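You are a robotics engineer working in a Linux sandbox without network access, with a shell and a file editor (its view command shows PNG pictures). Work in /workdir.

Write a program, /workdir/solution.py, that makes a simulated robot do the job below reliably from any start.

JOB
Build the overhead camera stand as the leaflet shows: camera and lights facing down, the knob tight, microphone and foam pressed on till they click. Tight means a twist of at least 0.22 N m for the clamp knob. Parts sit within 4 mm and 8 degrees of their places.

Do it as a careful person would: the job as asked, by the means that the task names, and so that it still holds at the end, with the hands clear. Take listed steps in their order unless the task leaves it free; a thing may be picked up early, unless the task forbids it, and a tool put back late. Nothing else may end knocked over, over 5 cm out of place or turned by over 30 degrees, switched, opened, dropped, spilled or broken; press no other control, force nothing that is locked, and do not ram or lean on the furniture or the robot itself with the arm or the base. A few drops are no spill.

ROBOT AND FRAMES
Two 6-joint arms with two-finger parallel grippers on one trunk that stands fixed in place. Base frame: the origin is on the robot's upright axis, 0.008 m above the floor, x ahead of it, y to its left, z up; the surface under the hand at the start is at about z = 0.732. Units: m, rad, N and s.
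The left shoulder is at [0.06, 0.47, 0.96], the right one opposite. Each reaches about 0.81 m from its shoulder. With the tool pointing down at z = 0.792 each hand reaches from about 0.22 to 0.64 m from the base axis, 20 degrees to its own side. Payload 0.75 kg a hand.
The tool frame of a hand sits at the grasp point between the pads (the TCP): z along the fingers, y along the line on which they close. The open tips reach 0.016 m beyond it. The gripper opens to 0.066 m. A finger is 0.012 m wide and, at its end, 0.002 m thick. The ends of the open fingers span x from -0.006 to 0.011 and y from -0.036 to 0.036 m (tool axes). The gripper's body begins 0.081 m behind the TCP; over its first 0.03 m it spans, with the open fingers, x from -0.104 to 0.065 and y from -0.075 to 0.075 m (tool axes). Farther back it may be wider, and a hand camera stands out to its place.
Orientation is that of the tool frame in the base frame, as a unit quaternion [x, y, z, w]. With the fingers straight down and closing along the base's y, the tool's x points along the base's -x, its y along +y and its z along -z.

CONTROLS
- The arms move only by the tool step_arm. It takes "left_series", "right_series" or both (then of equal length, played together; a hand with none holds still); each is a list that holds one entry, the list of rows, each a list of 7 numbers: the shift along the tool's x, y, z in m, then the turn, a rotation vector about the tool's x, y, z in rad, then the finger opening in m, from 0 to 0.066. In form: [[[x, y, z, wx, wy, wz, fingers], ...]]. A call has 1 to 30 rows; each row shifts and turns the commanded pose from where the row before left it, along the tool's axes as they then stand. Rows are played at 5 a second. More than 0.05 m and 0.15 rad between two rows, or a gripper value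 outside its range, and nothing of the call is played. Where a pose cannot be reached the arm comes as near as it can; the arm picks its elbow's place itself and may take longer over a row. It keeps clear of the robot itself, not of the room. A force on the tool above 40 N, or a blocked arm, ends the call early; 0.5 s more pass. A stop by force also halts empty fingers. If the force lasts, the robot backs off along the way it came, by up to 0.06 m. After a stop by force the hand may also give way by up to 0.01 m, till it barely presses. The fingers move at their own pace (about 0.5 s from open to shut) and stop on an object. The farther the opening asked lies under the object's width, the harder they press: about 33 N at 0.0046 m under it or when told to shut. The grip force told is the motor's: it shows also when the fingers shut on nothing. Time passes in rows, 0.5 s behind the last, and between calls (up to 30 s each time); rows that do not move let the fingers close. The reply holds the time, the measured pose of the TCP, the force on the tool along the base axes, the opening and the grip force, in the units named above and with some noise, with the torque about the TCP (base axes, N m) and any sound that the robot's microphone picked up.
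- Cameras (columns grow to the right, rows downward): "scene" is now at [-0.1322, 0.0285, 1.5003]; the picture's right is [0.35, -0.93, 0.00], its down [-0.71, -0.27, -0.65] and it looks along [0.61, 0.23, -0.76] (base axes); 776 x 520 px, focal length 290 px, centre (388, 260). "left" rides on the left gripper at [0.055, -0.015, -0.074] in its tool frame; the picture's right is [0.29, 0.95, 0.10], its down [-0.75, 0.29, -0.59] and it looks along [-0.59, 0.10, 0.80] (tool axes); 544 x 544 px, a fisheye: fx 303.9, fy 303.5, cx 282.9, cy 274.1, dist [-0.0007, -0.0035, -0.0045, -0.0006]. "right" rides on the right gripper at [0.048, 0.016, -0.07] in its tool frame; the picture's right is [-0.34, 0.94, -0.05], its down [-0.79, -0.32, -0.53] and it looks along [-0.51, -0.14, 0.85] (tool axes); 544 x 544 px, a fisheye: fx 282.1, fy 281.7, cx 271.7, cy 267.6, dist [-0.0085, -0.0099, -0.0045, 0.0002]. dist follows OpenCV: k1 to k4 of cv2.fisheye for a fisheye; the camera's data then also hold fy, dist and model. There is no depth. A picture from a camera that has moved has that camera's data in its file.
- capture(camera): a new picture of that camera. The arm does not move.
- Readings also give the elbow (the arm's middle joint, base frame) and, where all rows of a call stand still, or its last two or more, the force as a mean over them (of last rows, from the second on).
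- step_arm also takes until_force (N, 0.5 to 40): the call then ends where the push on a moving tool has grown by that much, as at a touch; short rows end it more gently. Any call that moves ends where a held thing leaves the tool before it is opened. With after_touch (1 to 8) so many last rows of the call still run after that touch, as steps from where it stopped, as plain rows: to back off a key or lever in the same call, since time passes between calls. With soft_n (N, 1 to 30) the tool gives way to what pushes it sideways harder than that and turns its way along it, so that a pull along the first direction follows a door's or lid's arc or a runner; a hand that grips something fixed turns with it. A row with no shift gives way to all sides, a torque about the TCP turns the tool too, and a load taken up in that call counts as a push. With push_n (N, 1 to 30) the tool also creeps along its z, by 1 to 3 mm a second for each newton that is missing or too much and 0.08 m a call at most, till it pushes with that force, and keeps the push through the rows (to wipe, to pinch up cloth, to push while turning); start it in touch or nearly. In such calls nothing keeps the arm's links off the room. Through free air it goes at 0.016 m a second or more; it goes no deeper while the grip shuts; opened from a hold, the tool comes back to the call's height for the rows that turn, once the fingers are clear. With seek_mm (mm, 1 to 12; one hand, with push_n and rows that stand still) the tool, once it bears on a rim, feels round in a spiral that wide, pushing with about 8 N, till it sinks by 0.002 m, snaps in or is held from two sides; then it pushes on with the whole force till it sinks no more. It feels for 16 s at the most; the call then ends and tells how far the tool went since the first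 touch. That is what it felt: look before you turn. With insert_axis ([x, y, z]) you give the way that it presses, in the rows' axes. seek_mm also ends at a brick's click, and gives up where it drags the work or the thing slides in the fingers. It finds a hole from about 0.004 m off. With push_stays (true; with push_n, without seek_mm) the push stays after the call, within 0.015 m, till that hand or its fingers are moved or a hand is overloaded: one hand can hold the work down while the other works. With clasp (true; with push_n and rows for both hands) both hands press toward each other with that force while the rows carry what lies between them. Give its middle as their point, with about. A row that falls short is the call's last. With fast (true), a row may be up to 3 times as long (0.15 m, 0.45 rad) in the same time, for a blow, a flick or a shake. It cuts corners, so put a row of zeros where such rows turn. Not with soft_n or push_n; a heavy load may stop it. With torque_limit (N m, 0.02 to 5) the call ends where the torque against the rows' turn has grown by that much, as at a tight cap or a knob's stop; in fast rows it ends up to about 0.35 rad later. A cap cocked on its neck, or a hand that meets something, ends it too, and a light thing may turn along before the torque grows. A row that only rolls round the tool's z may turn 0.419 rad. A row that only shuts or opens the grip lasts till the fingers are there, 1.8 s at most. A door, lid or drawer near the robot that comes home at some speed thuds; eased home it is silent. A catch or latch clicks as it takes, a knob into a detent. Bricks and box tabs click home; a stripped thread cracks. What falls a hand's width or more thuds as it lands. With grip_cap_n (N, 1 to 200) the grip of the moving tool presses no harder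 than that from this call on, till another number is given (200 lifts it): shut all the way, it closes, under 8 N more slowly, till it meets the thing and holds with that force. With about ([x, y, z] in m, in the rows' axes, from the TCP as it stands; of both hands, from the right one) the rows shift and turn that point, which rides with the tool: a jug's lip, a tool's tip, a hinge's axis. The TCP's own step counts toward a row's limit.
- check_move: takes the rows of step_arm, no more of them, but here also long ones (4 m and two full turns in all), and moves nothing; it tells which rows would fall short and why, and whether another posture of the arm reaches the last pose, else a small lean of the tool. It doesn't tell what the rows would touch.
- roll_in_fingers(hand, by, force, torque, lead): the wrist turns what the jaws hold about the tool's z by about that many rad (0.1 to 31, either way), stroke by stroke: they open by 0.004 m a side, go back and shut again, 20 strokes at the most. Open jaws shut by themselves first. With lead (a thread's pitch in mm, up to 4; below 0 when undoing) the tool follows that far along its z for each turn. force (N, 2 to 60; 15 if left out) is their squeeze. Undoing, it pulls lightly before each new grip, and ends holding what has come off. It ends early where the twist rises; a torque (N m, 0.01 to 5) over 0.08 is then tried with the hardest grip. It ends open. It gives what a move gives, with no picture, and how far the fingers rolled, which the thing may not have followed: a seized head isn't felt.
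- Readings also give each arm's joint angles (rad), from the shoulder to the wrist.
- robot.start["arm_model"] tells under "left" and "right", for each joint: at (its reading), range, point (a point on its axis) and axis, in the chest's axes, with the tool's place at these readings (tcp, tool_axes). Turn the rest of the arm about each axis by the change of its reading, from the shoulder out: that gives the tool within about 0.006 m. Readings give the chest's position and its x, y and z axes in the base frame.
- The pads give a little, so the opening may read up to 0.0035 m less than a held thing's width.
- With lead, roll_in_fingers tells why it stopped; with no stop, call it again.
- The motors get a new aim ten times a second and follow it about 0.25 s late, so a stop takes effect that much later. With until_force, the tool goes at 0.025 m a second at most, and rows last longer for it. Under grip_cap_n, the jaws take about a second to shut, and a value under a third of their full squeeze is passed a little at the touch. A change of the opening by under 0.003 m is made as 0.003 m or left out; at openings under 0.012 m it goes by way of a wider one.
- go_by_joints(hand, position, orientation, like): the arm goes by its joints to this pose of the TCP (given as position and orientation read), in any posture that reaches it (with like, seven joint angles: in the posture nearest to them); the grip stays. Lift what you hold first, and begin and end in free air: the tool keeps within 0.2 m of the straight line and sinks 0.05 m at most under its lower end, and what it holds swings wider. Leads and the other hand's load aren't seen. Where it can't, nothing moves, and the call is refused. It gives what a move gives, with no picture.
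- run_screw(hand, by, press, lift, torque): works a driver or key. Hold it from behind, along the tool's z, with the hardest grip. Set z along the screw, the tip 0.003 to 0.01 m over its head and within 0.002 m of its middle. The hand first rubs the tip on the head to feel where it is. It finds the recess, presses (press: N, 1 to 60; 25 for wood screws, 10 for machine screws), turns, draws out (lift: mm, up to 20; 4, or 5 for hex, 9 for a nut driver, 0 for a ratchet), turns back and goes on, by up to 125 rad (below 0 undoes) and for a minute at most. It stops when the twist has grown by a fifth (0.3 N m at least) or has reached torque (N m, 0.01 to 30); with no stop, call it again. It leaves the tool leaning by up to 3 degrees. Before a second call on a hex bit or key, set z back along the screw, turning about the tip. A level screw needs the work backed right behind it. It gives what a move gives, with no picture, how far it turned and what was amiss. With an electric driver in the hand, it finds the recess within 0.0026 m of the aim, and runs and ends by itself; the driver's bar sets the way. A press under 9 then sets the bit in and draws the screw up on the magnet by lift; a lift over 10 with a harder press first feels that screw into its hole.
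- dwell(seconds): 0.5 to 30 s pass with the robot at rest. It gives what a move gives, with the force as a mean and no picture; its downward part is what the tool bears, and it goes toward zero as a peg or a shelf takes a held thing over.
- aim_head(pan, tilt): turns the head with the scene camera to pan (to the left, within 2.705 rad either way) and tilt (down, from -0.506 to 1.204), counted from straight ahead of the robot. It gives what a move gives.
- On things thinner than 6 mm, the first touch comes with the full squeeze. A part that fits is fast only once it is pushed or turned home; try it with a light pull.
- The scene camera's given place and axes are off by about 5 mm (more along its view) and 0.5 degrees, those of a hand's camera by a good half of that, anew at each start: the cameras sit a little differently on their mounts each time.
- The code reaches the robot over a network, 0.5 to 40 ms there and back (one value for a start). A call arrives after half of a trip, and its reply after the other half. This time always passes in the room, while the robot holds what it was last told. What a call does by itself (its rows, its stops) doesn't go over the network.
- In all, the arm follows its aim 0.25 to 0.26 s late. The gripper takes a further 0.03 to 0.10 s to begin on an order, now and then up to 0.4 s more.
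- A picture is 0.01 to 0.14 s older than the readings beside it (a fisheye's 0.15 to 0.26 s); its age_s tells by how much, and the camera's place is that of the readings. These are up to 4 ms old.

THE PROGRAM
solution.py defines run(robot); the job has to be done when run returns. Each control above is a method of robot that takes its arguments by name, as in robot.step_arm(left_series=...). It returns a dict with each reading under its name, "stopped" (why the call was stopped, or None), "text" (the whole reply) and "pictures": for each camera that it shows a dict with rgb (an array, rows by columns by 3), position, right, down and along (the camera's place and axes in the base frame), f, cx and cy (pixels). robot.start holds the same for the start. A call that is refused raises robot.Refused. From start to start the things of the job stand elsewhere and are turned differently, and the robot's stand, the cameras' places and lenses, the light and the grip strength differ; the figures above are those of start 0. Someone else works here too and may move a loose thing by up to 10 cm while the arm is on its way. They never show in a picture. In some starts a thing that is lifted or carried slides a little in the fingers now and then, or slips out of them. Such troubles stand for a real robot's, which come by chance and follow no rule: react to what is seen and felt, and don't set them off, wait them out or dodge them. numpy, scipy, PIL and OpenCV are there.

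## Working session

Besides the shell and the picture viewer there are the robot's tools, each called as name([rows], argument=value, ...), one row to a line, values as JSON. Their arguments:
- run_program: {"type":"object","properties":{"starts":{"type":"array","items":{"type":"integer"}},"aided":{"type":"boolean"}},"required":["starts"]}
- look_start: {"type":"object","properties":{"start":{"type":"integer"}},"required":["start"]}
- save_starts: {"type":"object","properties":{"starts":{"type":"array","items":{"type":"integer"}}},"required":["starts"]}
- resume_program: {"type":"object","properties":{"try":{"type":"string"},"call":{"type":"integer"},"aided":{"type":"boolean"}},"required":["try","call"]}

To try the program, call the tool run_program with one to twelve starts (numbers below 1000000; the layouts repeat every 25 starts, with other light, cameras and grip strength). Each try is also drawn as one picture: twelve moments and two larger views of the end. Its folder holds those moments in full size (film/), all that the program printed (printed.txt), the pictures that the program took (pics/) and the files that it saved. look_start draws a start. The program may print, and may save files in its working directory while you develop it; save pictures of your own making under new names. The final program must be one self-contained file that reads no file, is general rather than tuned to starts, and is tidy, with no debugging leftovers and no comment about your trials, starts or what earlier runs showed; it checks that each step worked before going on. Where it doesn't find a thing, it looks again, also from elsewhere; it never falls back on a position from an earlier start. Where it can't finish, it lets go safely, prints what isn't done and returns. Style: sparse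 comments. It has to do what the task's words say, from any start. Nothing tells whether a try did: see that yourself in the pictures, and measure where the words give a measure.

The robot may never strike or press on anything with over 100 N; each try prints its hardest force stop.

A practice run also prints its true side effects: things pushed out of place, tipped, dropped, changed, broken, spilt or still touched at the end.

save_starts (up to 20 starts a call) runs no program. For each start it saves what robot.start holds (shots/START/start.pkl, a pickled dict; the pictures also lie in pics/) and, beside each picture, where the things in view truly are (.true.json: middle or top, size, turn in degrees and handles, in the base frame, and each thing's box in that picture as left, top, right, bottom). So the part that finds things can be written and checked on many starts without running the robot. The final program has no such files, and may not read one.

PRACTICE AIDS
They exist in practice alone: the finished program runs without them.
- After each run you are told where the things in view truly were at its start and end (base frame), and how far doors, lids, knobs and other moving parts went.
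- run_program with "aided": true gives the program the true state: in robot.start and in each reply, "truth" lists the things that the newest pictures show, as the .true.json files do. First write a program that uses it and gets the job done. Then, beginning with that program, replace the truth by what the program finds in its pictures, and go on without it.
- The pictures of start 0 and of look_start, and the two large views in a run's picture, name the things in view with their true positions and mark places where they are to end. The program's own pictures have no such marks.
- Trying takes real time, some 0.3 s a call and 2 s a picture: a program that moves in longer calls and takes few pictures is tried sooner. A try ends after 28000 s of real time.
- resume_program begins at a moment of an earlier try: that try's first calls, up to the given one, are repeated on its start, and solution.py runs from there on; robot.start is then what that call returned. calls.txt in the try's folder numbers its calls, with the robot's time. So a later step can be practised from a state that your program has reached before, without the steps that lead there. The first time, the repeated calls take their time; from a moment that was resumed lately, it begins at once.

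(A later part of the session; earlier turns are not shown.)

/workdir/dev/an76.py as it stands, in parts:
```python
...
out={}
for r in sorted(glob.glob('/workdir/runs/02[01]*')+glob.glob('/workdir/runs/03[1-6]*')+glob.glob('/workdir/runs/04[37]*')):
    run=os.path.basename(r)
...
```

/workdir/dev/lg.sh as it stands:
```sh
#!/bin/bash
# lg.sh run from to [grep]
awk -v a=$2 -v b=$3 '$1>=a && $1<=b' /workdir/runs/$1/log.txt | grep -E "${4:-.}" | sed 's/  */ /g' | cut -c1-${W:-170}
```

View /workdir/tmp/a.png

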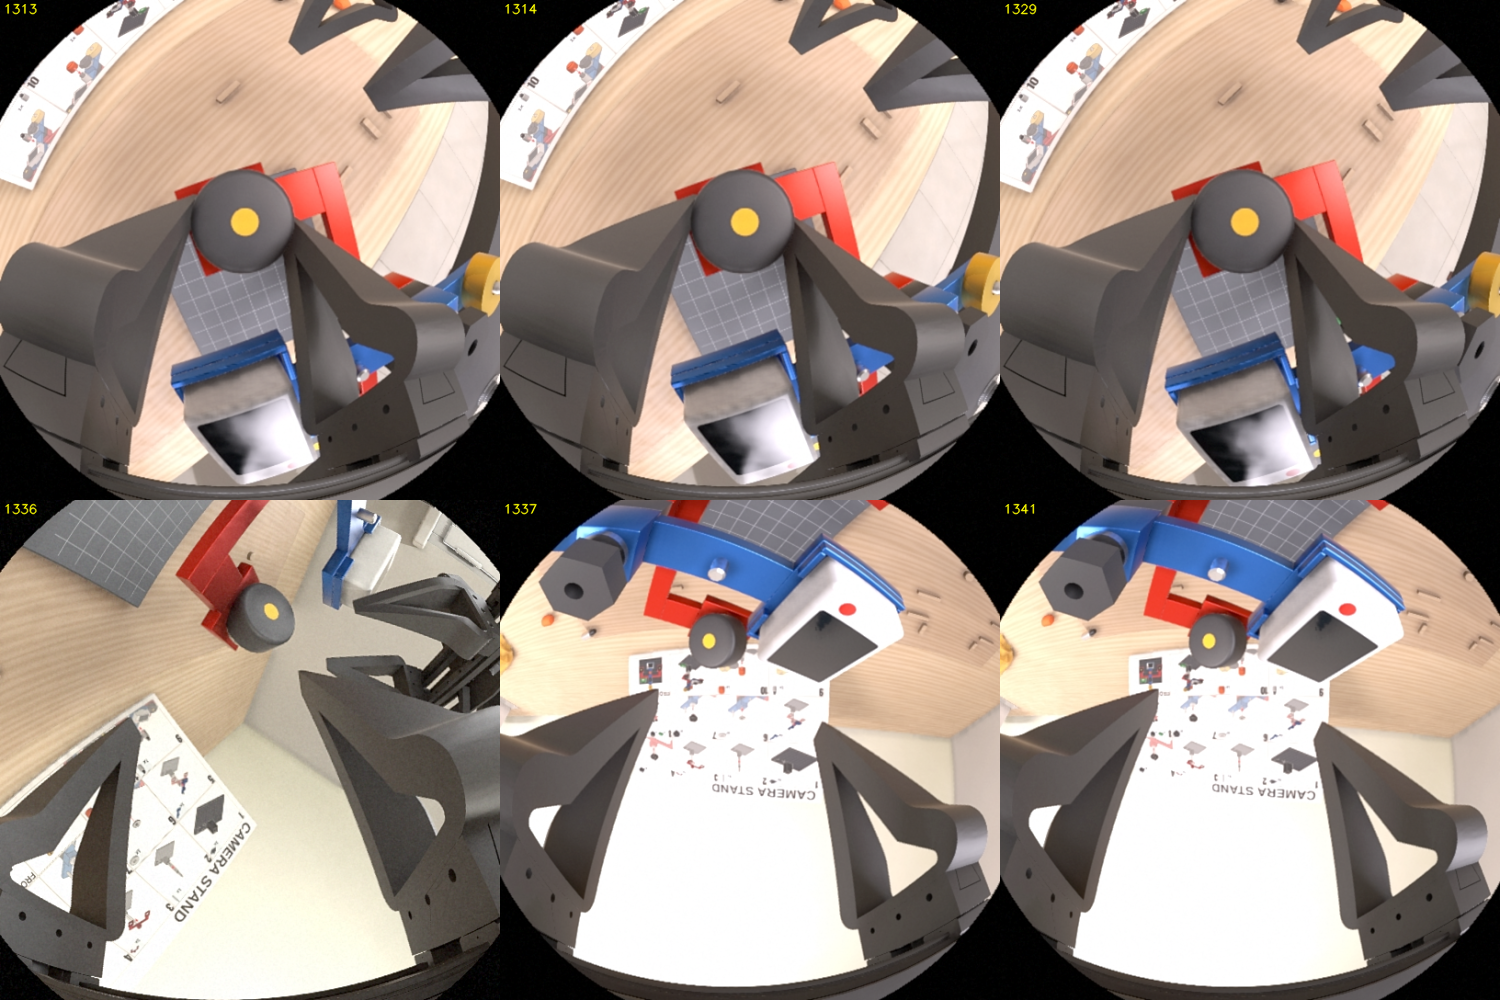

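```bash
cd /workdir; for v in 8 9 10 11 12; do ls -ld --time-style=full-iso tmp/src_v$v | cut -c24-; done; ls -ld --time-style=full-iso runs/036_start* runs/043_start* runs/047_start* runs/058_start* | awk '{print $7, $9}' | sed -n '1p;13p;25p;37p'; diff -r tmp/src_v10 tmp/src_v11 | cut -c1-200 | head -150
```

```text
t 4096 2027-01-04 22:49:13.547070143 +0000 tmp/src_v8
t 4096 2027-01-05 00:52:10.068886918 +0000 tmp/src_v9
t 4096 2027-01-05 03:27:10.877201667 +0000 tmp/src_v10
t 4096 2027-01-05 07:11:48.131860560 +0000 tmp/src_v11
t 4096 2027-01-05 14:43:34.998912344 +0000 tmp/src_v12
01:25:05.076059876 runs/036_start125
04:07:12.816415417 runs/043_start150
07:31:57.684864419 runs/047_start151
15:32:23.673917986 runs/058_start173
diff -r tmp/src_v10/c_parts.py tmp/src_v11/c_parts.py
197c197,198
<     grips: middle, closing axis and width of each pinch, with how far the fingertips reach past the middle;
---
>     grips: middle, closing axis and width of each pinch, with how far the fingertips reach past the middle
>     and, if need be, beside it;
227,228c228,229
<     "washer": Kind(draw_washer, "pale", ("post", 0, 0, 208.4), 14.6, 0, [((0, 0, 1.5), Y, 24, b) for b in (2.5, 0.9)],
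<                    flips=True, drop=4),
---
>     "washer": Kind(draw_washer, "pale", ("post", 0, 0, 208.4), 14.6, 0,
>                    [((0, 0, 1.5), Y, 24, *tips) for tips in ((2.5, 0), (0.9, 0), (0.9, -4), (0.9, 4))], flips=True, drop=4),
234,235c235,236
<     "first light": Kind(draw_puck, "dark", ("yoke", 80, -75, -2.2), 9.5, 0, PUCK_GRIPS, drop=3),
<     "second light": Kind(draw_puck, "dark", ("yoke", -80, -75, -2.2), 9.5, 0, PUCK_GRIPS, drop=3),
---
>     "first light": Kind(draw_puck, "dark", ("yoke", 80, -75, -2.2), 9.5, 0, PUCK_GRIPS, drop=6),
>     "second light": Kind(draw_puck, "dark", ("yoke", -80, -75, -2.2), 9.5, 0, PUCK_GRIPS, drop=6),
diff -r tmp/src_v10/e_arm.py tmp/src_v11/e_arm.py
59c59
<         self.held, self.grasp, self.intent, self.white = None, None, [], np.ones(3)
---
>         self.held, self.grasp, self.gripped, self.intent, self.white = None, None, 0.0, [], np.ones(3)
133c133
<     def resync(self):
---
>     def resync(self, again=True):
142a143,145
>         else:
>             if again and self.reply["stopped"]:
>                 self.resync(again=False)
diff -r tmp/src_v10/f_world.py tmp/src_v11/f_world.py
245d244
<         return match
diff -r tmp/src_v10/g_space.py tmp/src_v11/g_space.py
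86c86
<         solids = [s for middle, radius, group in self.groups for s in group if depth_in([s], point[None])[0] < -0.02]
---
>         solids = [s for _, _, group in self.groups for s in group if depth_in([s], point[None])[0] < -0.02]
diff -r tmp/src_v10/h_plan.py tmp/src_v11/h_plan.py
26c26
<     for rank, (middle, axis, width, beyond) in enumerate(grips):
---
>     for rank, (middle, axis, width, beyond, *beside) in enumerate(grips):
29c29
<             back = pose(p=np.array([-3.5, 0, beyond - 16 - 11 * abs(skewed)]) * MM)
---
>             back = pose(p=np.array([sum(beside) - 3.5, 0, beyond - 16 - 11 * abs(skewed)]) * MM)
97c97,98
<         self.places = [*goals, *stops] + ([] if self.holder else [Place(thing, thing.pose, lift)])
---
>         sunk = np.clip(-self.spaces[world.arms[0]].clearance(apply(thing.pose, thing.shape.points), 0), 0, 1.5 * MM)
>         self.places = [*goals, *stops] + ([] if self.holder else [Place(thing, thing.pose, lift, sunk)])
diff -r tmp/src_v10/i_find.py tmp/src_v11/i_find.py
99c99
<         self.robot, self.arms = robot, [Arm(robot, "left", 1), Arm(robot, "right", -1)]
---
>         self.arms = [Arm(robot, "left", 1), Arm(robot, "right", -1)]
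155c155
<             margin = 1.17 + 0.2 * norm(np.cross(rival.M[:3, 2], match.M[:3, 2]))
---
>             margin = 1.17 + 0.6 * norm(np.cross(rival.M[:3, 2], match.M[:3, 2]))
diff -r tmp/src_v10/j_build.py tmp/src_v11/j_build.py
120c120
<         arm.grasp = grasp
---
>         arm.grasp, arm.gripped = grasp, arm.width
129a130
>         view, slid = world.capture(arm), arm.width < 0.75 * arm.gripped
132d132
<         view = world.capture(arm)
134,135c134,139
<         swings = np.r_[0, np.linspace(-1.6, 1.6, 16)]
<         self.track(view, thing, [turned(thing.pose, rot(a * arm.pose[:3, 1]), arm.pinch) for a in swings])
---
>         slides, swings = np.arange(0, thing.shape.radius, 0.015) if slid else [0], np.r_[0, np.linspace(-1.6, 1.6, 16)]
>         self.track(view, thing, [turned(thing.pose @ pose(p=-slide * Z), rot(a * arm.pose[:3, 1]), arm.pinch)
>                                  for slide in slides for a in swings])
>         if slid:
>             arm.gripped, arm.grasp.firm = arm.width, False
>             raise Trouble(f"the {thing.name} slid in the fingers")
278c282
<                 if stiff or self.sunk_below(max(0.6 * level, level - 0.01, self.drop + MM)):
---
>                 if stiff or self.sunk_below(max(0.6 * (level + self.drop), level - 0.01)):
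```

```bash
cd /workdir; cat src/e_arm.py
```

```text
# ---------------------------------------------------------------- arms

AXES = (2, 1, 1, 2, 1, 2)
LINKS = np.array([(0, 0, 0), (0, 0, 0), (0.05955, 0, 0.3), (0, 0, 0.3), (0, 0, 0), (0, 0, 0), (0, 0, 0.1998)])
LOWEST = np.array([-3.04, -1.8, 0.42, -3.04, -1.8, -3.04])
HIGHEST = np.array([3.04, 1.2, 3.0, 3.04, 2.17, 3.04])
DOWN = pose(np.diag([-1.0, 1, -1]))
WIDEST = 0.066
PINCH = np.array([3.5, 0, 12]) * MM
JERKINESS = np.array([1.0, 1.3, 2.2, 0.9, 1.3, 1.2]) * 1e-3
STIFFNESS = np.array([100, 300, 230, 30, 50, 30])
PLAY = np.array([(0, 6), (0, 0), (9, 7.5), (0, 2.7), (3, 2.3), (0, 4)]) * 1e-3     # each joint's sag and dead band
PLAY_PER_REACH = np.outer(np.arange(6) == 1, [0.045, 0.027])


def chain(root, q):
    """The frames of the six joints and of the tool."""
    frames = [root]
    for j, axis in enumerate(AXES):
        frames.append(frames[-1] @ moved(turn(axis, q[..., j]), LINKS[j]))
    return frames[1:] + [frames[-1] @ pose(p=LINKS[6])]


def twists(frames, point):
    """How each joint shifts a point of the hand and turns it, in the base's axes."""
    return np.array([np.r_[np.cross(F[:3, a], point - F[:3, 3]), F[:3, a]] for F, a in zip(frames, AXES)]).T


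def solve_chain(T):
    """Joint angles for tool poses given from the shoulder: [..., wrist bent down or up, joint]."""
    upper, fore, kink = norm(LINKS[2]), norm(LINKS[3]), np.arctan2(LINKS[2, 0], LINKS[2, 2])
    wrist = apply(T, -LINKS[6])
    cosine = ((wrist ** 2).sum(-1) - upper ** 2 - fore ** 2) / (2 * upper * fore)
    bend = np.arccos(np.clip(cosine, -1, 1))
    q0, q2 = heading(wrist), bend + kink
    q1 = (np.arctan2(norm(wrist[..., :2], axis=-1), wrist[..., 2]) - kink
          - np.arctan2(fore * np.sin(bend), upper + fore * np.cos(bend)))
    M = turn(1, -q1 - q2) @ turn(2, -q0) @ T
    q = np.stack([q0, q1, q2, heading(M[..., 2]), np.arccos(np.clip(M[..., 2, 2], -1, 1)),
                  np.arctan2(M[..., 2, 1], -M[..., 2, 0])], -1)
    return np.stack([q, wrap(q * [1, 1, 1, 1, -1, 1] + [0, 0, 0, np.pi, 0, np.pi])], -2)


def strain(q):
    """How awkward a posture is; infinite where the arm can't work in it."""
    room = np.minimum(q - LOWEST, HIGHEST - q).min(-1)
    cost = (np.maximum(0.9 - q[..., 2], 0) / 0.3) ** 2 + (np.maximum(0.55 - abs(q[..., 4]), 0) / 0.2) ** 2
    cost = cost + (np.maximum(0.2 - room, 0) / 0.12) ** 2 + (q[..., 3] / 2.2) ** 4
    return np.where((room > 0.04) & (abs(q[..., 4]) > 0.18), cost, np.inf)


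class Arm:
    def __init__(self, robot, name, side):
        self.robot, self.name, self.side = robot, name, side
        self.shoulder, self.signs = pose(p=[0.06, 0.47 * side, 0.96]), np.array([-side, 1, 1, -side, 1, -side])
        self.home = np.array([-0.1 * side, -0.45, 1.85, 0, 1.5, 0])
        self.held, self.grasp, self.gripped, self.intent, self.white = None, None, 0.0, [], np.ones(3)
        self.read(robot.start)
        self.command, self.opening = self.q.copy(), WIDEST
        self.mount = inv(self.rated(self.q)) @ camera_pose(robot.start["pictures"][name])
        self.offsets, self.root, self.slack = np.zeros(6), self.shoulder, np.eye(4)
        self.own_play, self.play_doubt = PLAY.copy(), np.tile(np.diag([3e-3, 1.5e-3]) ** 2, (6, 1, 1))

    def read(self, reply):
        """Takes in a reply; the tool's position refines the coarsely rounded joint angles."""
        q = np.delete(reply[self.name + "_joint angles"], 2) * self.signs
        frames = chain(self.shoulder, q)
        J = twists(frames, frames[-1][:3, 3])[:3]
        self.q = q + J.T @ np.linalg.solve(J @ J.T + 0.04 * np.eye(3), reply[self.name + "_position"] - frames[-1][:3, 3])
        self.width, self.force = reply[self.name + "_width"], np.array(reply[self.name + "_wrist_force"])
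        self.torque, self.reply = np.array(reply[self.name + "_ft_torque"]), reply
        if self.held and any(sound in str(reply.get("heard")) for sound in ("snap", "click")):
            self.held.clicked = True

    def play(self, q):
        return (self.own_play + PLAY_PER_REACH * norm(chain(np.eye(4), q)[3][:2, 3])).T

    def rated(self, q):
        return chain(self.shoulder, q)[-1]

    def frames(self, q):
        frames = chain(self.root, q + self.offsets)
        return frames[:-1] + [frames[-1] @ self.slack]

    @property
    def pose(self):
        return self.frames(self.q)[-1]

    @property
    def pinch(self):
        return apply(self.pose, PINCH)

    def eye(self, q):
        return self.frames(q)[-1] @ self.mount

    def postures(self, T):
        return solve_chain(inv(self.root) @ T @ inv(self.slack)) - self.offsets

    def joints(self, T, near):
        both = self.postures(T)
        both = near + wrap(both - near)
        return both[abs(both - near).sum(1).argmin()]

    def line(self, q, T, pitch=0.01):
        """The joint angles along the straight way from posture q to pose T."""
        start = self.frames(q)[-1]
        d = gap(start, T)
        count = int(np.ceil(max(norm(d[:3]) / pitch, norm(d[3:]) / min(0.1, 8 * pitch), 1e-3)))
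        path = [q]
        for k in range(count):
            path.append(self.joints(start @ step(d * (k + 1) / count), path[-1]))

    def send(self, commands, opening=None, **options):
        self.opening = self.opening if opening is None else float(np.clip(opening, 0, WIDEST))
        run_up = np.linspace(self.command, commands[0], 2 + int(abs(commands[0] - self.command).sum() / 0.07))
        commands = np.vstack([run_up[1:-1], commands])
        poses = self.rated(np.vstack([self.command, commands]))
        rows = [gap(A, B).tolist() + [self.opening] for A, B in zip(poses, poses[1:])]
        for first in range(0, len(rows), 30):
            try:
                self.read(self.robot.step_arm(**{self.name + "_series": [rows[first:first + 30]]}, **options))
            except self.robot.Refused as refusal:
                raise Trouble(f"the {self.name} arm's move was refused: {refusal}") from refusal
            self.command = commands[:first + 30][-1].copy()
            remarks = [remark for remark in ("out of reach", "leant on something") if remark in self.reply["text"]]
            if reason := self.reply["stopped"] or ", ".join(remarks):
                self.resync()
                raise Trouble(f"the {self.name} arm stopped: {reason}")

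    def resync(self, again=True):
        """Gives the arm a known aim that holds it where it is without straining."""
        self.command = self.q - self.play(self.q)[0]
        T = self.rated(self.command)
        like = np.insert(self.command * self.signs, 2, 0)
        try:
            self.read(self.robot.go_by_joints(hand=self.name, position=T[:3, 3].tolist(), like=like.tolist(),
                                              orientation=Rotation.from_matrix(T[:3, :3]).as_quat().tolist()))
        except self.robot.Refused:
            self.play_doubt[:, 0, 0] += 0.01 ** 2
        else:
            if again and self.reply["stopped"]:
                self.resync(again=False)

    def set_fingers(self, opening, force=200):
        self.send(np.array([self.command] * 2), opening, grip_cap_n=force)

    def travel(self, stops, speed=1.0):
        """Moves briskly through joint postures."""
        sag, band = self.play(stops[-1])
        stops = np.vstack([self.command, np.array(stops) - sag])
        stops[1:] += np.clip(np.diff(stops, axis=0), -band, band)
        fine = np.vstack([np.linspace(a, b, 40, endpoint=False) for a, b in zip(stops, stops[1:])] + [stops[-1]])
        T = self.rated(fine)
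        D = inv(T[:-1]) @ T[1:]
        effort = np.max([norm(D[:, :3, 3], axis=1) / 0.045, norm(rotvec(D[:, :3, :3]), axis=1) / 0.14,
                         abs(np.diff(fine, axis=0)).max(1) / 0.2], 0)
        to_corner = abs(np.cumsum(effort)[:, None] - np.cumsum(effort)[39::40]).min(1)
        along = np.r_[0, np.cumsum(effort * (1 + 2 * np.exp(-to_corner / 0.6)) / speed + 1e-9)]
        count = int(along[-1] + 3)
        pace = np.minimum(1, np.minimum(np.arange(count) / 2 + 0.5, np.arange(count)[::-1] / 3 + 1 / 6))
        marks = np.cumsum(pace) / pace.sum() * along[-1]
        self.play_doubt[:, 0, 0] = np.maximum(self.play_doubt[:, 0, 0], 2.5e-3 ** 2)
        self.own_play += 0.2 * (PLAY - self.own_play)
        self.send(np.array([np.interp(marks, along, joint) for joint in fine.T]).T)
        self.resync()

    def follow(self, path, free=True, **options):
        """Plays a slow joint path, leading each joint by its friction. In free air the friction is learned."""
        if (path[1:] < LOWEST - 0.01).any() or (path[1:] > HIGHEST + 0.01).any():
            raise Trouble(f"the {self.name} arm can't reach there")
        before, ways = self.q, []
        for k in range(len(path) - 1):
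            ahead = path[k + 1:] - path[k]
            first = ahead[(abs(ahead) > 7e-4).argmax(0), range(6)]
            ways.append(np.where(abs(first) > 7e-4, np.sign(first), ways[-1] if ways else 0))
        ways = np.array([0.8 * ways[0]] + ways)
        sag, band = self.play(path[-1])
        self.send(path - sag + ways * band, **options)
        for j in np.flatnonzero(ways[-1] * free):
            way, stuck = ways[-1, j], abs(self.q[j] - before[j]) < 7e-4
            P, h = self.play_doubt[j], np.array([1, -way])
            P[0, 0] += (1.2e-3 if stuck else 0.7e-3) ** 2
            gain = P @ h / (h @ P @ h + JERKINESS[j] ** 2)
            self.own_play[j] += gain * np.clip(self.q[j] - path[-1, j] - stuck * way * 5e-4, -0.012, 0.012)
            P -= np.outer(gain, h @ P)

    def glide(self, T, speed=0.05, free=True):
        path = self.line(self.q, T, speed / 5)
        self.follow(np.vstack([path[:-1], 0.25 * path[-2] + 0.75 * path[-1], path[-1]]), free)

    def relax(self):
        self.follow(np.array([self.q, self.q]), free=False)

    def push(self, forces):
        """Presses down with each force in turn and yields the reading. Only the shoulder moves, which keeps it straight."""
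        start, aim = self.q, self.q.copy()
        for force in forces:
            sag, band = self.play(self.q)
            aim += 0.5 * (start - self.q)
            aim[1] = self.q[1] + band[1]
            lead = -force * twists(self.frames(self.q), self.pinch)[2] / STIFFNESS
            self.send(np.linspace(self.command, aim - sag + lead, 4)[1:])
            yield self.force[2]

    def error(self, T, point):
        """The shift of a point of the hand and the turn that would bring the tool to T, in the base's axes."""
        now = self.pose
        return np.r_[apply(T, point) - apply(now, point), rotvec(T[:3, :3] @ now[:3, :3].T)]

    def settle(self, T, point, across, up, twist, tries=8):
        """Nudges the fewest and finest joints that bring a point of the hand within the tolerances."""
        weight = 1 / np.array([across, across, up, twist, twist, twist])
        for _ in range(tries):
            error = self.error(T, point) * weight
            if max(norm(error[:2]), abs(error[2]), norm(error[3:])) < 1 or self.force[2] > 9:
                return self.force[2] <= 9
            J = twists(self.frames(self.q), apply(self.pose, point)) * weight[:, None]
            choices = []
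            for used in list(itertools.product((0, 1), repeat=6))[1:]:
                A = J * used
                dq = np.linalg.solve(A.T @ A + np.eye(6) / 0.05 ** 2, A.T @ error)
                dq = np.sign(dq) * np.maximum(abs(dq), 1e-3) * used
                choices.append((((error - J @ dq) ** 2).sum() + ((A * JERKINESS) ** 2).sum(), dq))
            dq = min(choices, key=lambda choice: choice[0])[1]
            self.follow(np.linspace(self.q, self.q + dq, 2 + int(abs(dq).max() / 0.015)))
        return False
```

```bash
cd /workdir; sed -i "s#+glob.glob('/workdir/runs/04\[37\]\*'))#+glob.glob('/workdir/runs/04[37]*')+glob.glob('/workdir/runs/058*'))#" dev/an76.py; timeout 500 python3 dev/an76.py; diff -r tmp/src_v9 tmp/src_v10 | grep -n -i -E 'light|LOOSE' | cut -c1-200; grep -n -E 'LOOSE =|STEPS =' tmp/src_v*/j_build.py | cut -c1-220
```

```text
047_start151 90 -90 180
047_start153 270 90 180
047_start154 180 0 180
047_start157 0 180 180
047_start159 270 90 180
047_start160 90 -90 180
047_start162 180 0 180
047_start163 0 180 180
047_start164 270 90 180
047_start169 0 180 180
047_start172 90 -90 180
047_start193 180 0 180
0 21 20:23(23)- 21:55(5) 21:63(13) 21:69(19)- 21:70(20)T- 31:82(7) 31:92(17)? 32:105(5) 32:113(13) 32:120(20)? 35:107(7) 35:113(13) 35:119(19) 35:120(20)- 36:130(5) 36:145(20) 43:155(5) 43:170(20) 47:157(7) 47:163(13) 47:169(19)
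90 12 20:1(1)?- 20:6(6)- 21:72(22) 32:122(22) 35:121(21)T- 35:97(22) 36:135(10) 43:161(11) 47:151(1)- 47:160(10) 47:172(22)- 58:197(22)
180 26 20:21(21) 20:8(8)- 21:58(8) 21:59(9) 31:79(4) 31:86(11) 31:93(18) 32:100(0) 32:108(8) 32:109(9)- 32:121(21)T- 35:93(18)T- 36:125(0) 36:129(4) 36:133(8)? 36:137(12) 36:143(18)T- 36:146(21)- 43:150(0) 43:158(8) 43:167(17) 43:168(18)T- 43:171(21) 47:154(4) 47:162(12)T 47:193(18)T
270 43 20:3(3)- 21:51(1) 21:53(3)- 21:56(6)T 21:60(10)T- 21:73(23)- 31:77(2) 31:78(3) 31:89(14) 31:90(15) 31:91(16) 31:98(23) 31:99(24) 32:101(1) 32:106(6)?T 32:110(10) 32:119(19)- 34:106(6) 35:103(3) 35:109(9) 35:124(24) 35:89(14) 36:126(1) 36:127(2) 36:148(23) 43:152(2) 43:156(6) 43:165(15) 43:166(16) 47:153(3) 47:159(9) 47:164(14) 58:173(23) 58:174(24) 58:175(0)T- 58:176(1)T- 58:177(2) 58:181(6) 58:183(8) 58:187(12)T 58:190(15) 58:196(21) 58:218(18)
13:<     "first light": Kind(draw_puck, "dark", ("yoke", 80, -75, -2.2), 9.5, 0, PUCK_GRIPS),
14:<     "second light": Kind(draw_puck, "dark", ("yoke", -80, -75, -2.2), 9.5, 0, PUCK_GRIPS),
16:>     "first light": Kind(draw_puck, "dark", ("yoke", 80, -75, -2.2), 9.5, 0, PUCK_GRIPS, drop=3),
17:>     "second light": Kind(draw_puck, "dark", ("yoke", -80, -75, -2.2), 9.5, 0, PUCK_GRIPS, drop=3),
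tmp/src_v10/j_build.py:211:LOOSE = ["battery", "weight", "camera", "first light", "second light"]
tmp/src_v10/j_build.py:212:STEPS = [["post"], ["yoke"], ["spacer"], ["boom"], ["washer"], ["knob"], LOOSE, ["microphone"], ["foam"]]
tmp/src_v11/j_build.py:215:LOOSE = ["battery", "weight", "camera", "first light", "second light"]
tmp/src_v11/j_build.py:216:STEPS = [["post"], ["yoke"], ["spacer"], ["boom"], ["washer"], ["knob"], LOOSE, ["microphone"], ["foam"]]
tmp/src_v12/j_build.py:215:LOOSE = ["battery", "weight", "camera", "first light", "second light"]
tmp/src_v12/j_build.py:216:STEPS = [["post"], ["yoke"], ["spacer"], ["boom"], ["washer"], ["knob"], LOOSE, ["microphone"], ["foam"]]
tmp/src_v3/j_build.py:5:STEPS = [["post"], ["yoke"], ["spacer"], ["boom"], ["washer"], ["knob"],
tmp/src_v4/j_build.py:202:STEPS = [["post"], ["yoke"], ["spacer"], ["boom"], ["washer"], ["knob"],
tmp/src_v5/j_build.py:213:STEPS = [["post"], ["yoke"], ["spacer"], ["boom"], ["washer"], ["knob"],
tmp/src_v6/j_build.py:208:LOOSE = ["battery", "weight", "camera", "first light", "second light"]
tmp/src_v6/j_build.py:209:STEPS = [["post"], ["yoke"], ["spacer"], ["boom"], ["washer"], ["knob"], LOOSE, ["microphone"], ["foam"]]
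tmp/src_v7/j_build.py:208:LOOSE = ["battery", "weight", "camera", "first light", "second light"]
tmp/src_v7/j_build.py:209:STEPS = [["post"], ["yoke"], ["spacer"], ["boom"], ["washer"], ["knob"], LOOSE, ["microphone"], ["foam"]]
tmp/src_v8/j_build.py:212:LOOSE = ["battery", "weight", "camera", "first light", "second light"]
tmp/src_v8/j_build.py:213:STEPS = [["post"], ["yoke"], ["spacer"], ["boom"], ["washer"], ["knob"], LOOSE, ["microphone"], ["foam"]]
tmp/src_v9/j_build.py:219:LOOSE = ["battery", "weight", "camera", "first light", "second light"]
tmp/src_v9/j_build.py:220:STEPS = [["post"], ["yoke"], ["spacer"], ["boom"], ["washer"], ["knob"], LOOSE, ["microphone"], ["foam"]]
```

```bash
cd /workdir; cat src/h_plan.py; cat dev/exp3.py
```

```text
# ---------------------------------------------------------------- grasps

GAPS = np.array([14, 10, 7]) * MM       # how much wider than a part the fingers open, from roomy to tight
HOVERS = np.array([22, 15, 9]) * MM     # how high above a place a part is brought before it is lowered
SKEWS = np.array([0, -15, 15, -30, 30]) * DEG


class Grasp:
    """The tool's pose in a part's frame, with the part's width between the fingers."""

    def __init__(self, T, width, cost=0.0, firm=True):
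        self.T, self.width, self.cost, self.firm = T, width, cost, firm
        self.openings = np.minimum(width + GAPS, WIDEST)

    def fits(self, thing):
        balls = np.vstack([hand_balls(self.openings[0]), hand_balls(self.width + (1.5 if self.firm else 7) * MM)])
        return (depth_in(thing.shape.solids, apply(self.T, balls[:, :3])) + balls[:, 3]).max() < 0


def grasps_of(thing, scale, rough):
    """The pinches of a part at every lean of the hand. Rough ones are skewed and serve only to carry it."""
    grasps, kind = [], thing.kind
    grips = kind.shoulders if kind.shoulders and isinstance(thing.parent, Thing) else kind.grips
    for rank, (middle, axis, width, beyond, *beside) in enumerate(grips):
        for y, skewed in itertools.product((axis, -axis)[:1 + kind.sides % 2], SKEWS if rough and kind.keyed else [0]):
            upright = pose(p=np.array(middle) * scale * MM) @ turn(2, skewed) @ pose(np.c_[np.cross(y, -Z), y, -Z])
            back = pose(p=np.array([sum(beside) - 3.5, 0, beyond - 16 - 11 * abs(skewed)]) * MM)
            tools = upright @ turn(1, np.arange(-180, 180, 2.5 if rough and not skewed else 7.5) * DEG) @ back
            grasps += [Grasp(T, width * scale * MM * (1 + 0.7 * abs(skewed)), 0.6 * rank + 6 * abs(skewed), not skewed)
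                       for T in tools]
    return grasps


class Place:
    """A pose of a part, with what it costs each arm to have it there in each grasp."""

    def __init__(self, thing, T, rise=0.0, drop=0.0, cost=0.0):
        self.T, self.rise, self.drop, self.cost = T, rise, drop, cost
        self.poses, self.shunned = T @ thing.twins, T[:3, :3] @ thing.kind.shunned * (rise > 0)

    def rate(self, arm, grasps, floor):
        """Costs by grasp, twin and wrist posture, leaving obstacles aside."""
        tools = self.poses @ np.array([grasp.T for grasp in grasps])[:, None]
        lean = angle(tools[..., :3, 2], -Z)
        usable = lean < np.where(tools[..., 2, 3] - floor > 0.08, 95 * DEG, 62 * DEG)
        usable &= norm(apply(tools, -LINKS[6]) - arm.shoulder[:3, 3], axis=-1) < 0.605
        cost = np.full(lean.shape + (2,), np.inf, np.float32)
        T = tools[usable]
        q, above = arm.postures(T), arm.postures(moved(T, (self.rise + HOVERS[0]) * Z))
        effort = np.maximum(strain(q), 0.7 * strain(above)) + np.where(abs(q - above).max(-1) < 1, 0, np.inf)
        slant = (lean[usable] / (32 * DEG)) ** 2 + 7 * (T[:, :3, 2] @ self.shunned < -0.1)
        cost[usable] = effort + (0.35 * effort ** 2 if self.rise else 0) + slant[:, None]
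        return cost

    def room(self, space, tools, opening, hover):
        """The hand's clearance at the place and on its ways in and out."""
        tools = moved(tools, self.drop * Z)
        ways = [tools @ pose(p=-u * hover * Z) for u in (0, 1, 2.2)]
        ways += [moved(tools, u * (self.rise - self.drop + hover) * Z) for u in (0.5, 1)]
        return space.around_hand(np.array(ways), opening).min(0)

    def crowding(self, space, grasp, twins):
        """What the obstacles add to those costs."""
        tools = self.poses[twins] @ grasp.T
        roomy, tight = (self.room(space, tools, grasp.openings[k], HOVERS[k]) for k in (0, -1))
        tight = np.minimum(tight, 0.3 * space.around_forearm(space.arm.postures(tools)[:, 0]))
        cost = 3 * np.exp(-np.maximum(tight, -MM) / (1.5 * MM)) + 1.5 * np.exp(-np.maximum(roomy, 0) / (2 * MM))
        cost += sum(2 * (space.around_hand(tools @ pose(p=-back * Z), grasp.openings[-1]) < 0) for back in (0.07, 0.1))
        return np.where(tight > -MM, cost, np.inf)


class Stance:
    """One way of having a part at a place: the arm, its grasp and posture, and the part's pose."""

    def __init__(self, place, space, grasp, twin, branch, cost):
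        self.place, self.arm, self.grasp, self.twin, self.cost = place, space.arm, grasp, twin, cost
        self.T = place.poses[twin]
        tool = self.T @ grasp.T
        self.q = self.arm.postures(tool)[branch]
        self.opening, self.hover = max(itertools.product(grasp.openings, HOVERS), key=lambda pair: (
            min(place.room(space, tool, *pair), 2.5 * MM) + 0.1 * sum(pair)))


class Planner:
    """Finds the cheapest chain of grasps that brings a part to one of its goals, by way of other places."""

    REGRIP = 5.0

    def __init__(self, world, thing, goals, stops=(), lift=0.0, rough=False):
        self.thing, self.spaces = thing, {arm: Space(world, arm, [thing], alone=True) for arm in world.arms}
        grasps = grasps_of(thing, world.scale, rough)
        self.holder = thing.parent if thing.parent in world.arms else None
        if self.holder:
            grasps.append(Grasp(inv(thing.local), self.holder.grasp.width, np.inf, self.holder.grasp.firm))
        self.holds = list(itertools.product(world.arms, grasps))
        sunk = np.clip(-self.spaces[world.arms[0]].clearance(apply(thing.pose, thing.shape.points), 0), 0, 1.5 * MM)
        self.places = [*goals, *stops] + ([] if self.holder else [Place(thing, thing.pose, lift, sunk)])
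        self.goals = len(goals)
        self.tables = [np.concatenate([place.rate(arm, grasps, world.table_height) for arm in world.arms])
                       for place in self.places]
        self.best = np.array([table.min((1, 2)) for table in self.tables])
        self.best[:self.goals, [not grasp.firm for _, grasp in self.holds]] = np.inf
        self.effort = np.array([grasp.cost + thing.mistrust(grasp.T) for grasp in grasps] * 2)
        self.checked, self.stances = set(), []

    def chain(self):
        """The cheapest list of (place, hold) by the present costs."""
        extra = np.array([place.cost for place in self.places])
        taking = self.best + self.effort
        remaining = np.where(np.arange(len(self.places)) < self.goals, extra, np.inf)
        for _ in range(4):
            holding = (self.best + remaining[:, None]).min(0)
            remaining[self.goals:] = (extra + self.REGRIP + (taking + holding).min(1))[self.goals:]
        holding = (self.best + remaining[:, None]).min(0)
        links, place = [], len(self.places) - 1
        if self.holder:
            hold = max(i for i, (arm, _) in enumerate(self.holds) if arm is self.holder)
            place, total = (self.best[:, hold] + remaining).argmin(), holding[hold]
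            links.append((place, hold))
        else:
            total = remaining[place] - self.REGRIP
        while np.isfinite(total) and place >= self.goals:
            hold = (taking[place] + holding).argmin()
            links.append((place, hold))
            place = (self.best[:, hold] + remaining).argmin()
            links.append((place, hold))
        return links, total

    def solve(self):
        """Checks the cheapest chains for obstacles till one stands, and returns its cost."""
        while True:
            links, total = self.chain()
            if not np.isfinite(total):
                return total
            if self.checked.issuperset(links):
                for p, h in links:
                    (arm, grasp), choice = self.holds[h], divmod(self.tables[p][h].argmin(), 2)
                    self.stances.append(Stance(self.places[p], self.spaces[arm], grasp, *choice, self.best[p, h]))
                return total
            for p, h in set(links) - self.checked:
                (arm, grasp), costs = self.holds[h], self.tables[p][h]
                twins = np.flatnonzero(np.isfinite(costs).any(1))
                costs[twins] += self.places[p].crowding(self.spaces[arm], grasp, twins)[:, None]
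                self.best[p, h] = costs.min()
                self.checked.add((p, h))
                if np.isfinite(grasp.cost) and not grasp.fits(self.thing):
                    self.best[:, h] = np.inf
def run(robot):
    import json
    r = Recorder(robot)
    table = json.load(open('/workdir/tmp/resume3.json'))
    path = min(table, key=lambda k: abs(table[k] - robot.start['time_s'])); print(path, table[path], robot.start['time_s'])
    b = restore(path, r)
    b.park(*b.arms)
    rng = np.random.default_rng(int(time.time()))
    def reach(arm, name):
        t = b.things[name]; top = apply(b.seat(t), np.r_[0, 0, t.shape.points[:, 2].max()])
        tools = np.array([pose(p=top) @ turn(2, y) @ turn(1, l) @ DOWN @ pose(p=[-0.0035, 0, -0.016]) for y in np.arange(-1.5, 1.6, 0.15) for l in np.arange(-0.7, 0.71, 0.1)])
        q = arm.postures(moved(tools, 0.03 * Z))[:, 0]
        room = Space(b.world, arm, [t]).around_hand(tools, 0.0)
        cost = strain(q) + np.where(room > 3 * MM, 0, np.inf) + 4 * angle(tools[:, :3, 2], -Z) ** 2
        i = cost.argmin(); return cost[i], tools[i], q[i]
    total = 0
    how = json.load(open('/workdir/tmp/how.json')); print(how)
    if 'twins' in how:
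        _goals, _rate, _mount = Handler.goals, Place.rate, Builder.mount
        def goals(self, thing):
            out = _goals(self, thing)
            for p in out: p.only = how['twins'].get(thing.name)
            return out
        def rate(self, *a):
            c = _rate(self, *a)
            if getattr(self, 'only', None) is not None: c[:, [i for i in range(c.shape[1]) if i not in self.only]] = np.inf
            return c
        def mount(self, thing):
            if thing.name == 'microphone': raise StopIteration
            if thing.name in how['twins']:
                k = how['twins'].pop(thing.name); self.locate(thing); st = self.plan(thing); net = np.eye(4)
                for s1, s2 in zip(st[::2], st[1::2]): net = thing.twins[s2.twin] @ inv(thing.twins[s1.twin]) @ net
                print(thing.name, [s.twin for s in st])
                how['wanted'] = thing, turn(2, k * np.pi / 2) @ net
            _mount(self, thing)
        def mount(self, thing):
            if thing.name == 'microphone': raise StopIteration
            _mount(self, thing)
            for _ in range(abs(how['twins'].get(thing.name, 0))):
                keep = thing.twins; T = thing.nearest(self.seat(thing))
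                self.world.put(thing, self.seat(thing) @ turn(2, np.sign(how['twins'][thing.name]) * np.pi / 2), doubt_of(MM, 0.02), self.carrier(thing))
                _g = globals()['grasps_of']
                def grasps4(t, scale, rough): return [Grasp(S @ g.T, g.width, g.cost, g.firm) for g in _g(t, scale, rough) for S in spins(4)]
                globals()['grasps_of'] = grasps4; thing.__dict__['twins'] = keep[:1]; _tw = Thing.twins if hasattr(Thing, 'twins') else None
                if _tw is not None: Thing.twins = property(lambda s: keep[:1] if s is thing else _tw.__get__(s, Thing))
                self.advance(thing); _mount(self, thing)
                globals()['grasps_of'] = _g; thing.__dict__['twins'] = keep
                if _tw is not None: Thing.twins = _tw
        Builder.mount = mount
        try: b.build()
        except StopIteration: pass
    if how.get('turn'):
        arm, grasp, yaws, q = b.plan_strokes(); k = len(yaws) - 1 if how['turn'] > 0 else 0
        b.go(arm, q[k]); b.unsettle(); b.sight_stand(b.world.capture(arm))
        aim = lambda yaw, h=0: pose(swing(Z, b.things['post'].pose[:3, 2]), b.knob.pose[:3, 3] + h * Z) @ turn(2, yaw) @ grasp
        k = min(range(len(yaws))[-11:] if how['turn'] > 0 else range(11), key=lambda i: abs(wrap(6 * (yaws[i] - heading(b.knob.pose[:3, 0])))))
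        arm.glide(aim(yaws[k], 0.012)); arm.glide(aim(yaws[k])); arm.settle(aim(yaws[k]), PINCH, 0.7 * MM, 1.5 * MM, 0.015, 3); arm.set_fingers(0); ts = []
        for d in np.linspace(0, how['turn'], 1 + int(abs(how['turn']) / 0.049))[1:]:
            arm.glide(aim(yaws[k] + d, -MM), 0.06, free=False); ts.append(round(100 * (arm.torque + np.cross(arm.pose[:3, 3] - b.knob.middle, arm.force))[2]))
        print('torques', ts, arm.width); arm.relax(); arm.set_fingers(WIDEST); arm.glide(aim(yaws[k] + d, 0.03))
    for name in how['on']:
        (c, T, q), arm = min(((reach(a, name), a) for a in b.arms), key=lambda x: x[0][0])
        if not np.isfinite(c): print(name, 'unreachable'); continue
        b.park(b.other(arm)); arm.set_fingers(0); b.go(arm, q, spread=False)
        b.unsettle(); b.sight_stand(b.world.capture(arm))
        t = b.things[name]; T = moved(T, apply(b.seat(t), np.r_[0, 0, t.shape.points[:, 2].max()]) - apply(T, np.array([0.0035, 0, 0.016])))
        out = []; z = 0
        for k in range(30):
            side = np.r_[rng.normal(size=2) * 0.9 * MM, 0]
            arm.glide(moved(T, (z + 4 * MM) * Z + side), 0.03, free=False)
            if arm.reply.get('heard'): break
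            arm.glide(moved(T, (z - (1 + 1.5 * (k % 3)) * MM) * Z - side), 0.03, free=False); out.append(round(arm.force[2].item()))
            z += 0.15 * MM * np.clip(arm.force[2] - 5.5, -5, 5); total += 1
            if arm.reply.get('heard'): break
        print(name, arm.name, 'median F', np.median(out), 'n', len(out), out[-3:], arm.reply.get('heard'))
        if arm.reply.get('heard'): break
        arm.glide(moved(T, 0.03 * Z))
    print('cycles', total)
```

```bash
cd /workdir; for r in 047_start193 047_start162 043_start168 036_start143 035_start93; do n=$(grep -m1 'EVENT.*thud' <(grep -v 'left the tool' runs/$r/log.txt) | cut -d' ' -f1); echo "== $r $n"; W=160 dev/lg.sh $r $((n-12)) $((n+3)) 'EVENT|TROUBLE|=====| [lr] (h|over|at|closed|press)|entered'; done
```

```text
== 047_start193 1122
1115 r over 9.6 [0.000 0.000 0.000] [-0.0 -0.0 0.1 5.2 3.7 0.3] F [3.7 2.5 -0.7] w 15.6 
1116 r h 7.5 [-0.1 -1.0 -1.8 -3.1 -4.8 3.1] F [-0.100 0.700 0.700] w 15.6 
1117 r h 5.5 [-0.0 -0.1 -2.7 -5.3 -5.9 -0.6] F [0.900 0.500 -0.200] w 15.6 
1118 r h 3.5 [0.0 -0.4 -1.1 -6.7 -4.2 -1.6] F [2.0 0.6 0.8] w 15.6 
1120 entered 0.2 4.6 0.5
1121 r h 1.0 [-0.5 -1.0 -4.1 -11.1 -3.2 5.3] F [0.900 0.100 1.000] w 15.6 
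1122 EVENT thud, thud, thud None
1122 r h -1.5 [-1.2 0.1 -4.6 -11.7 -0.6 2.0] F [-0.2 -1.2 1.8] w 15.8 thud, thud, thud
1123 EVENT thud None
1123 r h -4.0 [-0.8 -0.3 -6.8 -12.0 0.2 -0.4] F [-5.3 -7.4 3.6] w 15.8 thud
1124 r h -6.5 [-0.9 -0.9 -9.4 -16.5 3.3 -1.1] F [-3.1 -3.8 4.9] w 15.8 
1125 r h -0.1 [-0.1 -0.1 -3.2 -11.0 -7.4 0.4] F [4.5 4.5 -0.7] w 15.8 
== 047_start162 1140
1135 r over 9.7 [0.000 0.000 0.000] [0.2 0.5 1.6 6.5 -1.3 -5.3] F [-0.800 0.400 0.000] w 15.8 
1136 r h 6.1 [-0.6 -0.6 -0.5 3.8 -1.6 0.0] F [0.5 0.0 1.5] w 15.8 
1138 entered 0.7 7.0 0.1
1139 r h 1.0 [-1.5 -0.0 -0.6 0.3 -0.8 6.6] F [-0.3 0.3 1.3] w 15.8 
1140 EVENT thud, thud None
1140 r h -1.4 [-0.4 -1.0 -2.9 -7.8 0.6 6.1] F [1.6 0.4 3.0] w 16.0 thud, thud
1141 r h -3.4 [-0.3 -0.5 -4.8 -8.3 1.2 0.4] F [-4.4 -3.6 3.2] w 16.0 
1142 r h -5.9 [-0.7 -1.0 -7.3 -12.7 4.3 1.1] F [-1.2 -1.1 4.7] w 16.0 
1143 r press [1.2 1.3 13.3] F [-0.8 -0.4 4.7] w 16.0 
== 043_start168 1109
1103 l over 9.1 [0.000 0.000 0.000] [-0.2 -0.2 -1.4 3.1 -0.8 -3.5] F [4.2 -2.4 -0.4] w 36.2 
1104 l h 8.6 [-0.0 0.3 0.1 -1.1 1.0 1.7] F [0.6 0.2 1.3] w 36.2 
1105 l h 5.4 [-0.2 0.2 0.4 -0.2 2.6 1.5] F [0.4 -0.5 1.4] w 36.2 
1107 entered 0.5 4.5 0.4
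1108 l h 1.5 [-0.7 0.7 -1.2 1.9 6.8 1.3] F [-0.800 0.900 1.000] w 36.2 
1109 EVENT thud None
1109 l h -0.5 [0.6 -0.8 0.9 -0.6 3.3 2.3] F [-2.3 2.2 4.0] w 36.4 thud
1110 EVENT thud, thud, thud None
1111 entered 0.4 -1.3 0.3
1112 EVENT thud None
== 036_start143 1060
1052 l over 9.2 [0.000 0.000 0.000] [0.2 0.2 -1.4 0.7 -1.0 -0.5] F [3.9 -2.0 -0.1] w 36.1 
1053 l h 8.5 [1.0 -1.4 1.2 -4.6 -0.8 1.7] F [-0.700 0.900 1.000] w 36.1 
1054 l h 5.5 [-0.5 0.3 -1.6 2.5 6.1 1.2] F [0.1 1.3 3.6] w 36.1 
1055 l h 3.5 [0.8 0.1 0.9 1.9 0.3 0.1] F [0.400 0.200 0.300] w 36.1 
1057 entered 0.8 2.4 0.4
1058 l h 1.0 [0.4 -0.1 0.9 3.5 -2.0 -4.2] F [-3.4 2.2 -0.6] w 36.1 
1059 l h -1.7 [-0.4 -0.1 -1.2 1.3 3.6 -1.0] F [-1.0 1.3 5.8] w 36.1 
1060 EVENT thud None
1061 entered 0.5 -0.7 0.4
== 035_start93 1069
1065 l over 9.2 [0.000 0.000 0.000] [0.5 -0.3 0.2 -3.1 -5.4 0.8] F [-2.0 1.6 -1.8] w 36.2 
1066 l h 7.0 [-1.6 0.9 -1.4 0.5 2.9 -1.1] F [-0.4 0.3 2.7] w 36.2 
1067 l h 5.0 [-1.4 0.9 -3.0 4.7 6.3 2.8] F [0.5 -0.5 5.6] w 36.2 
1069 EVENT thud, thud, thud None
```

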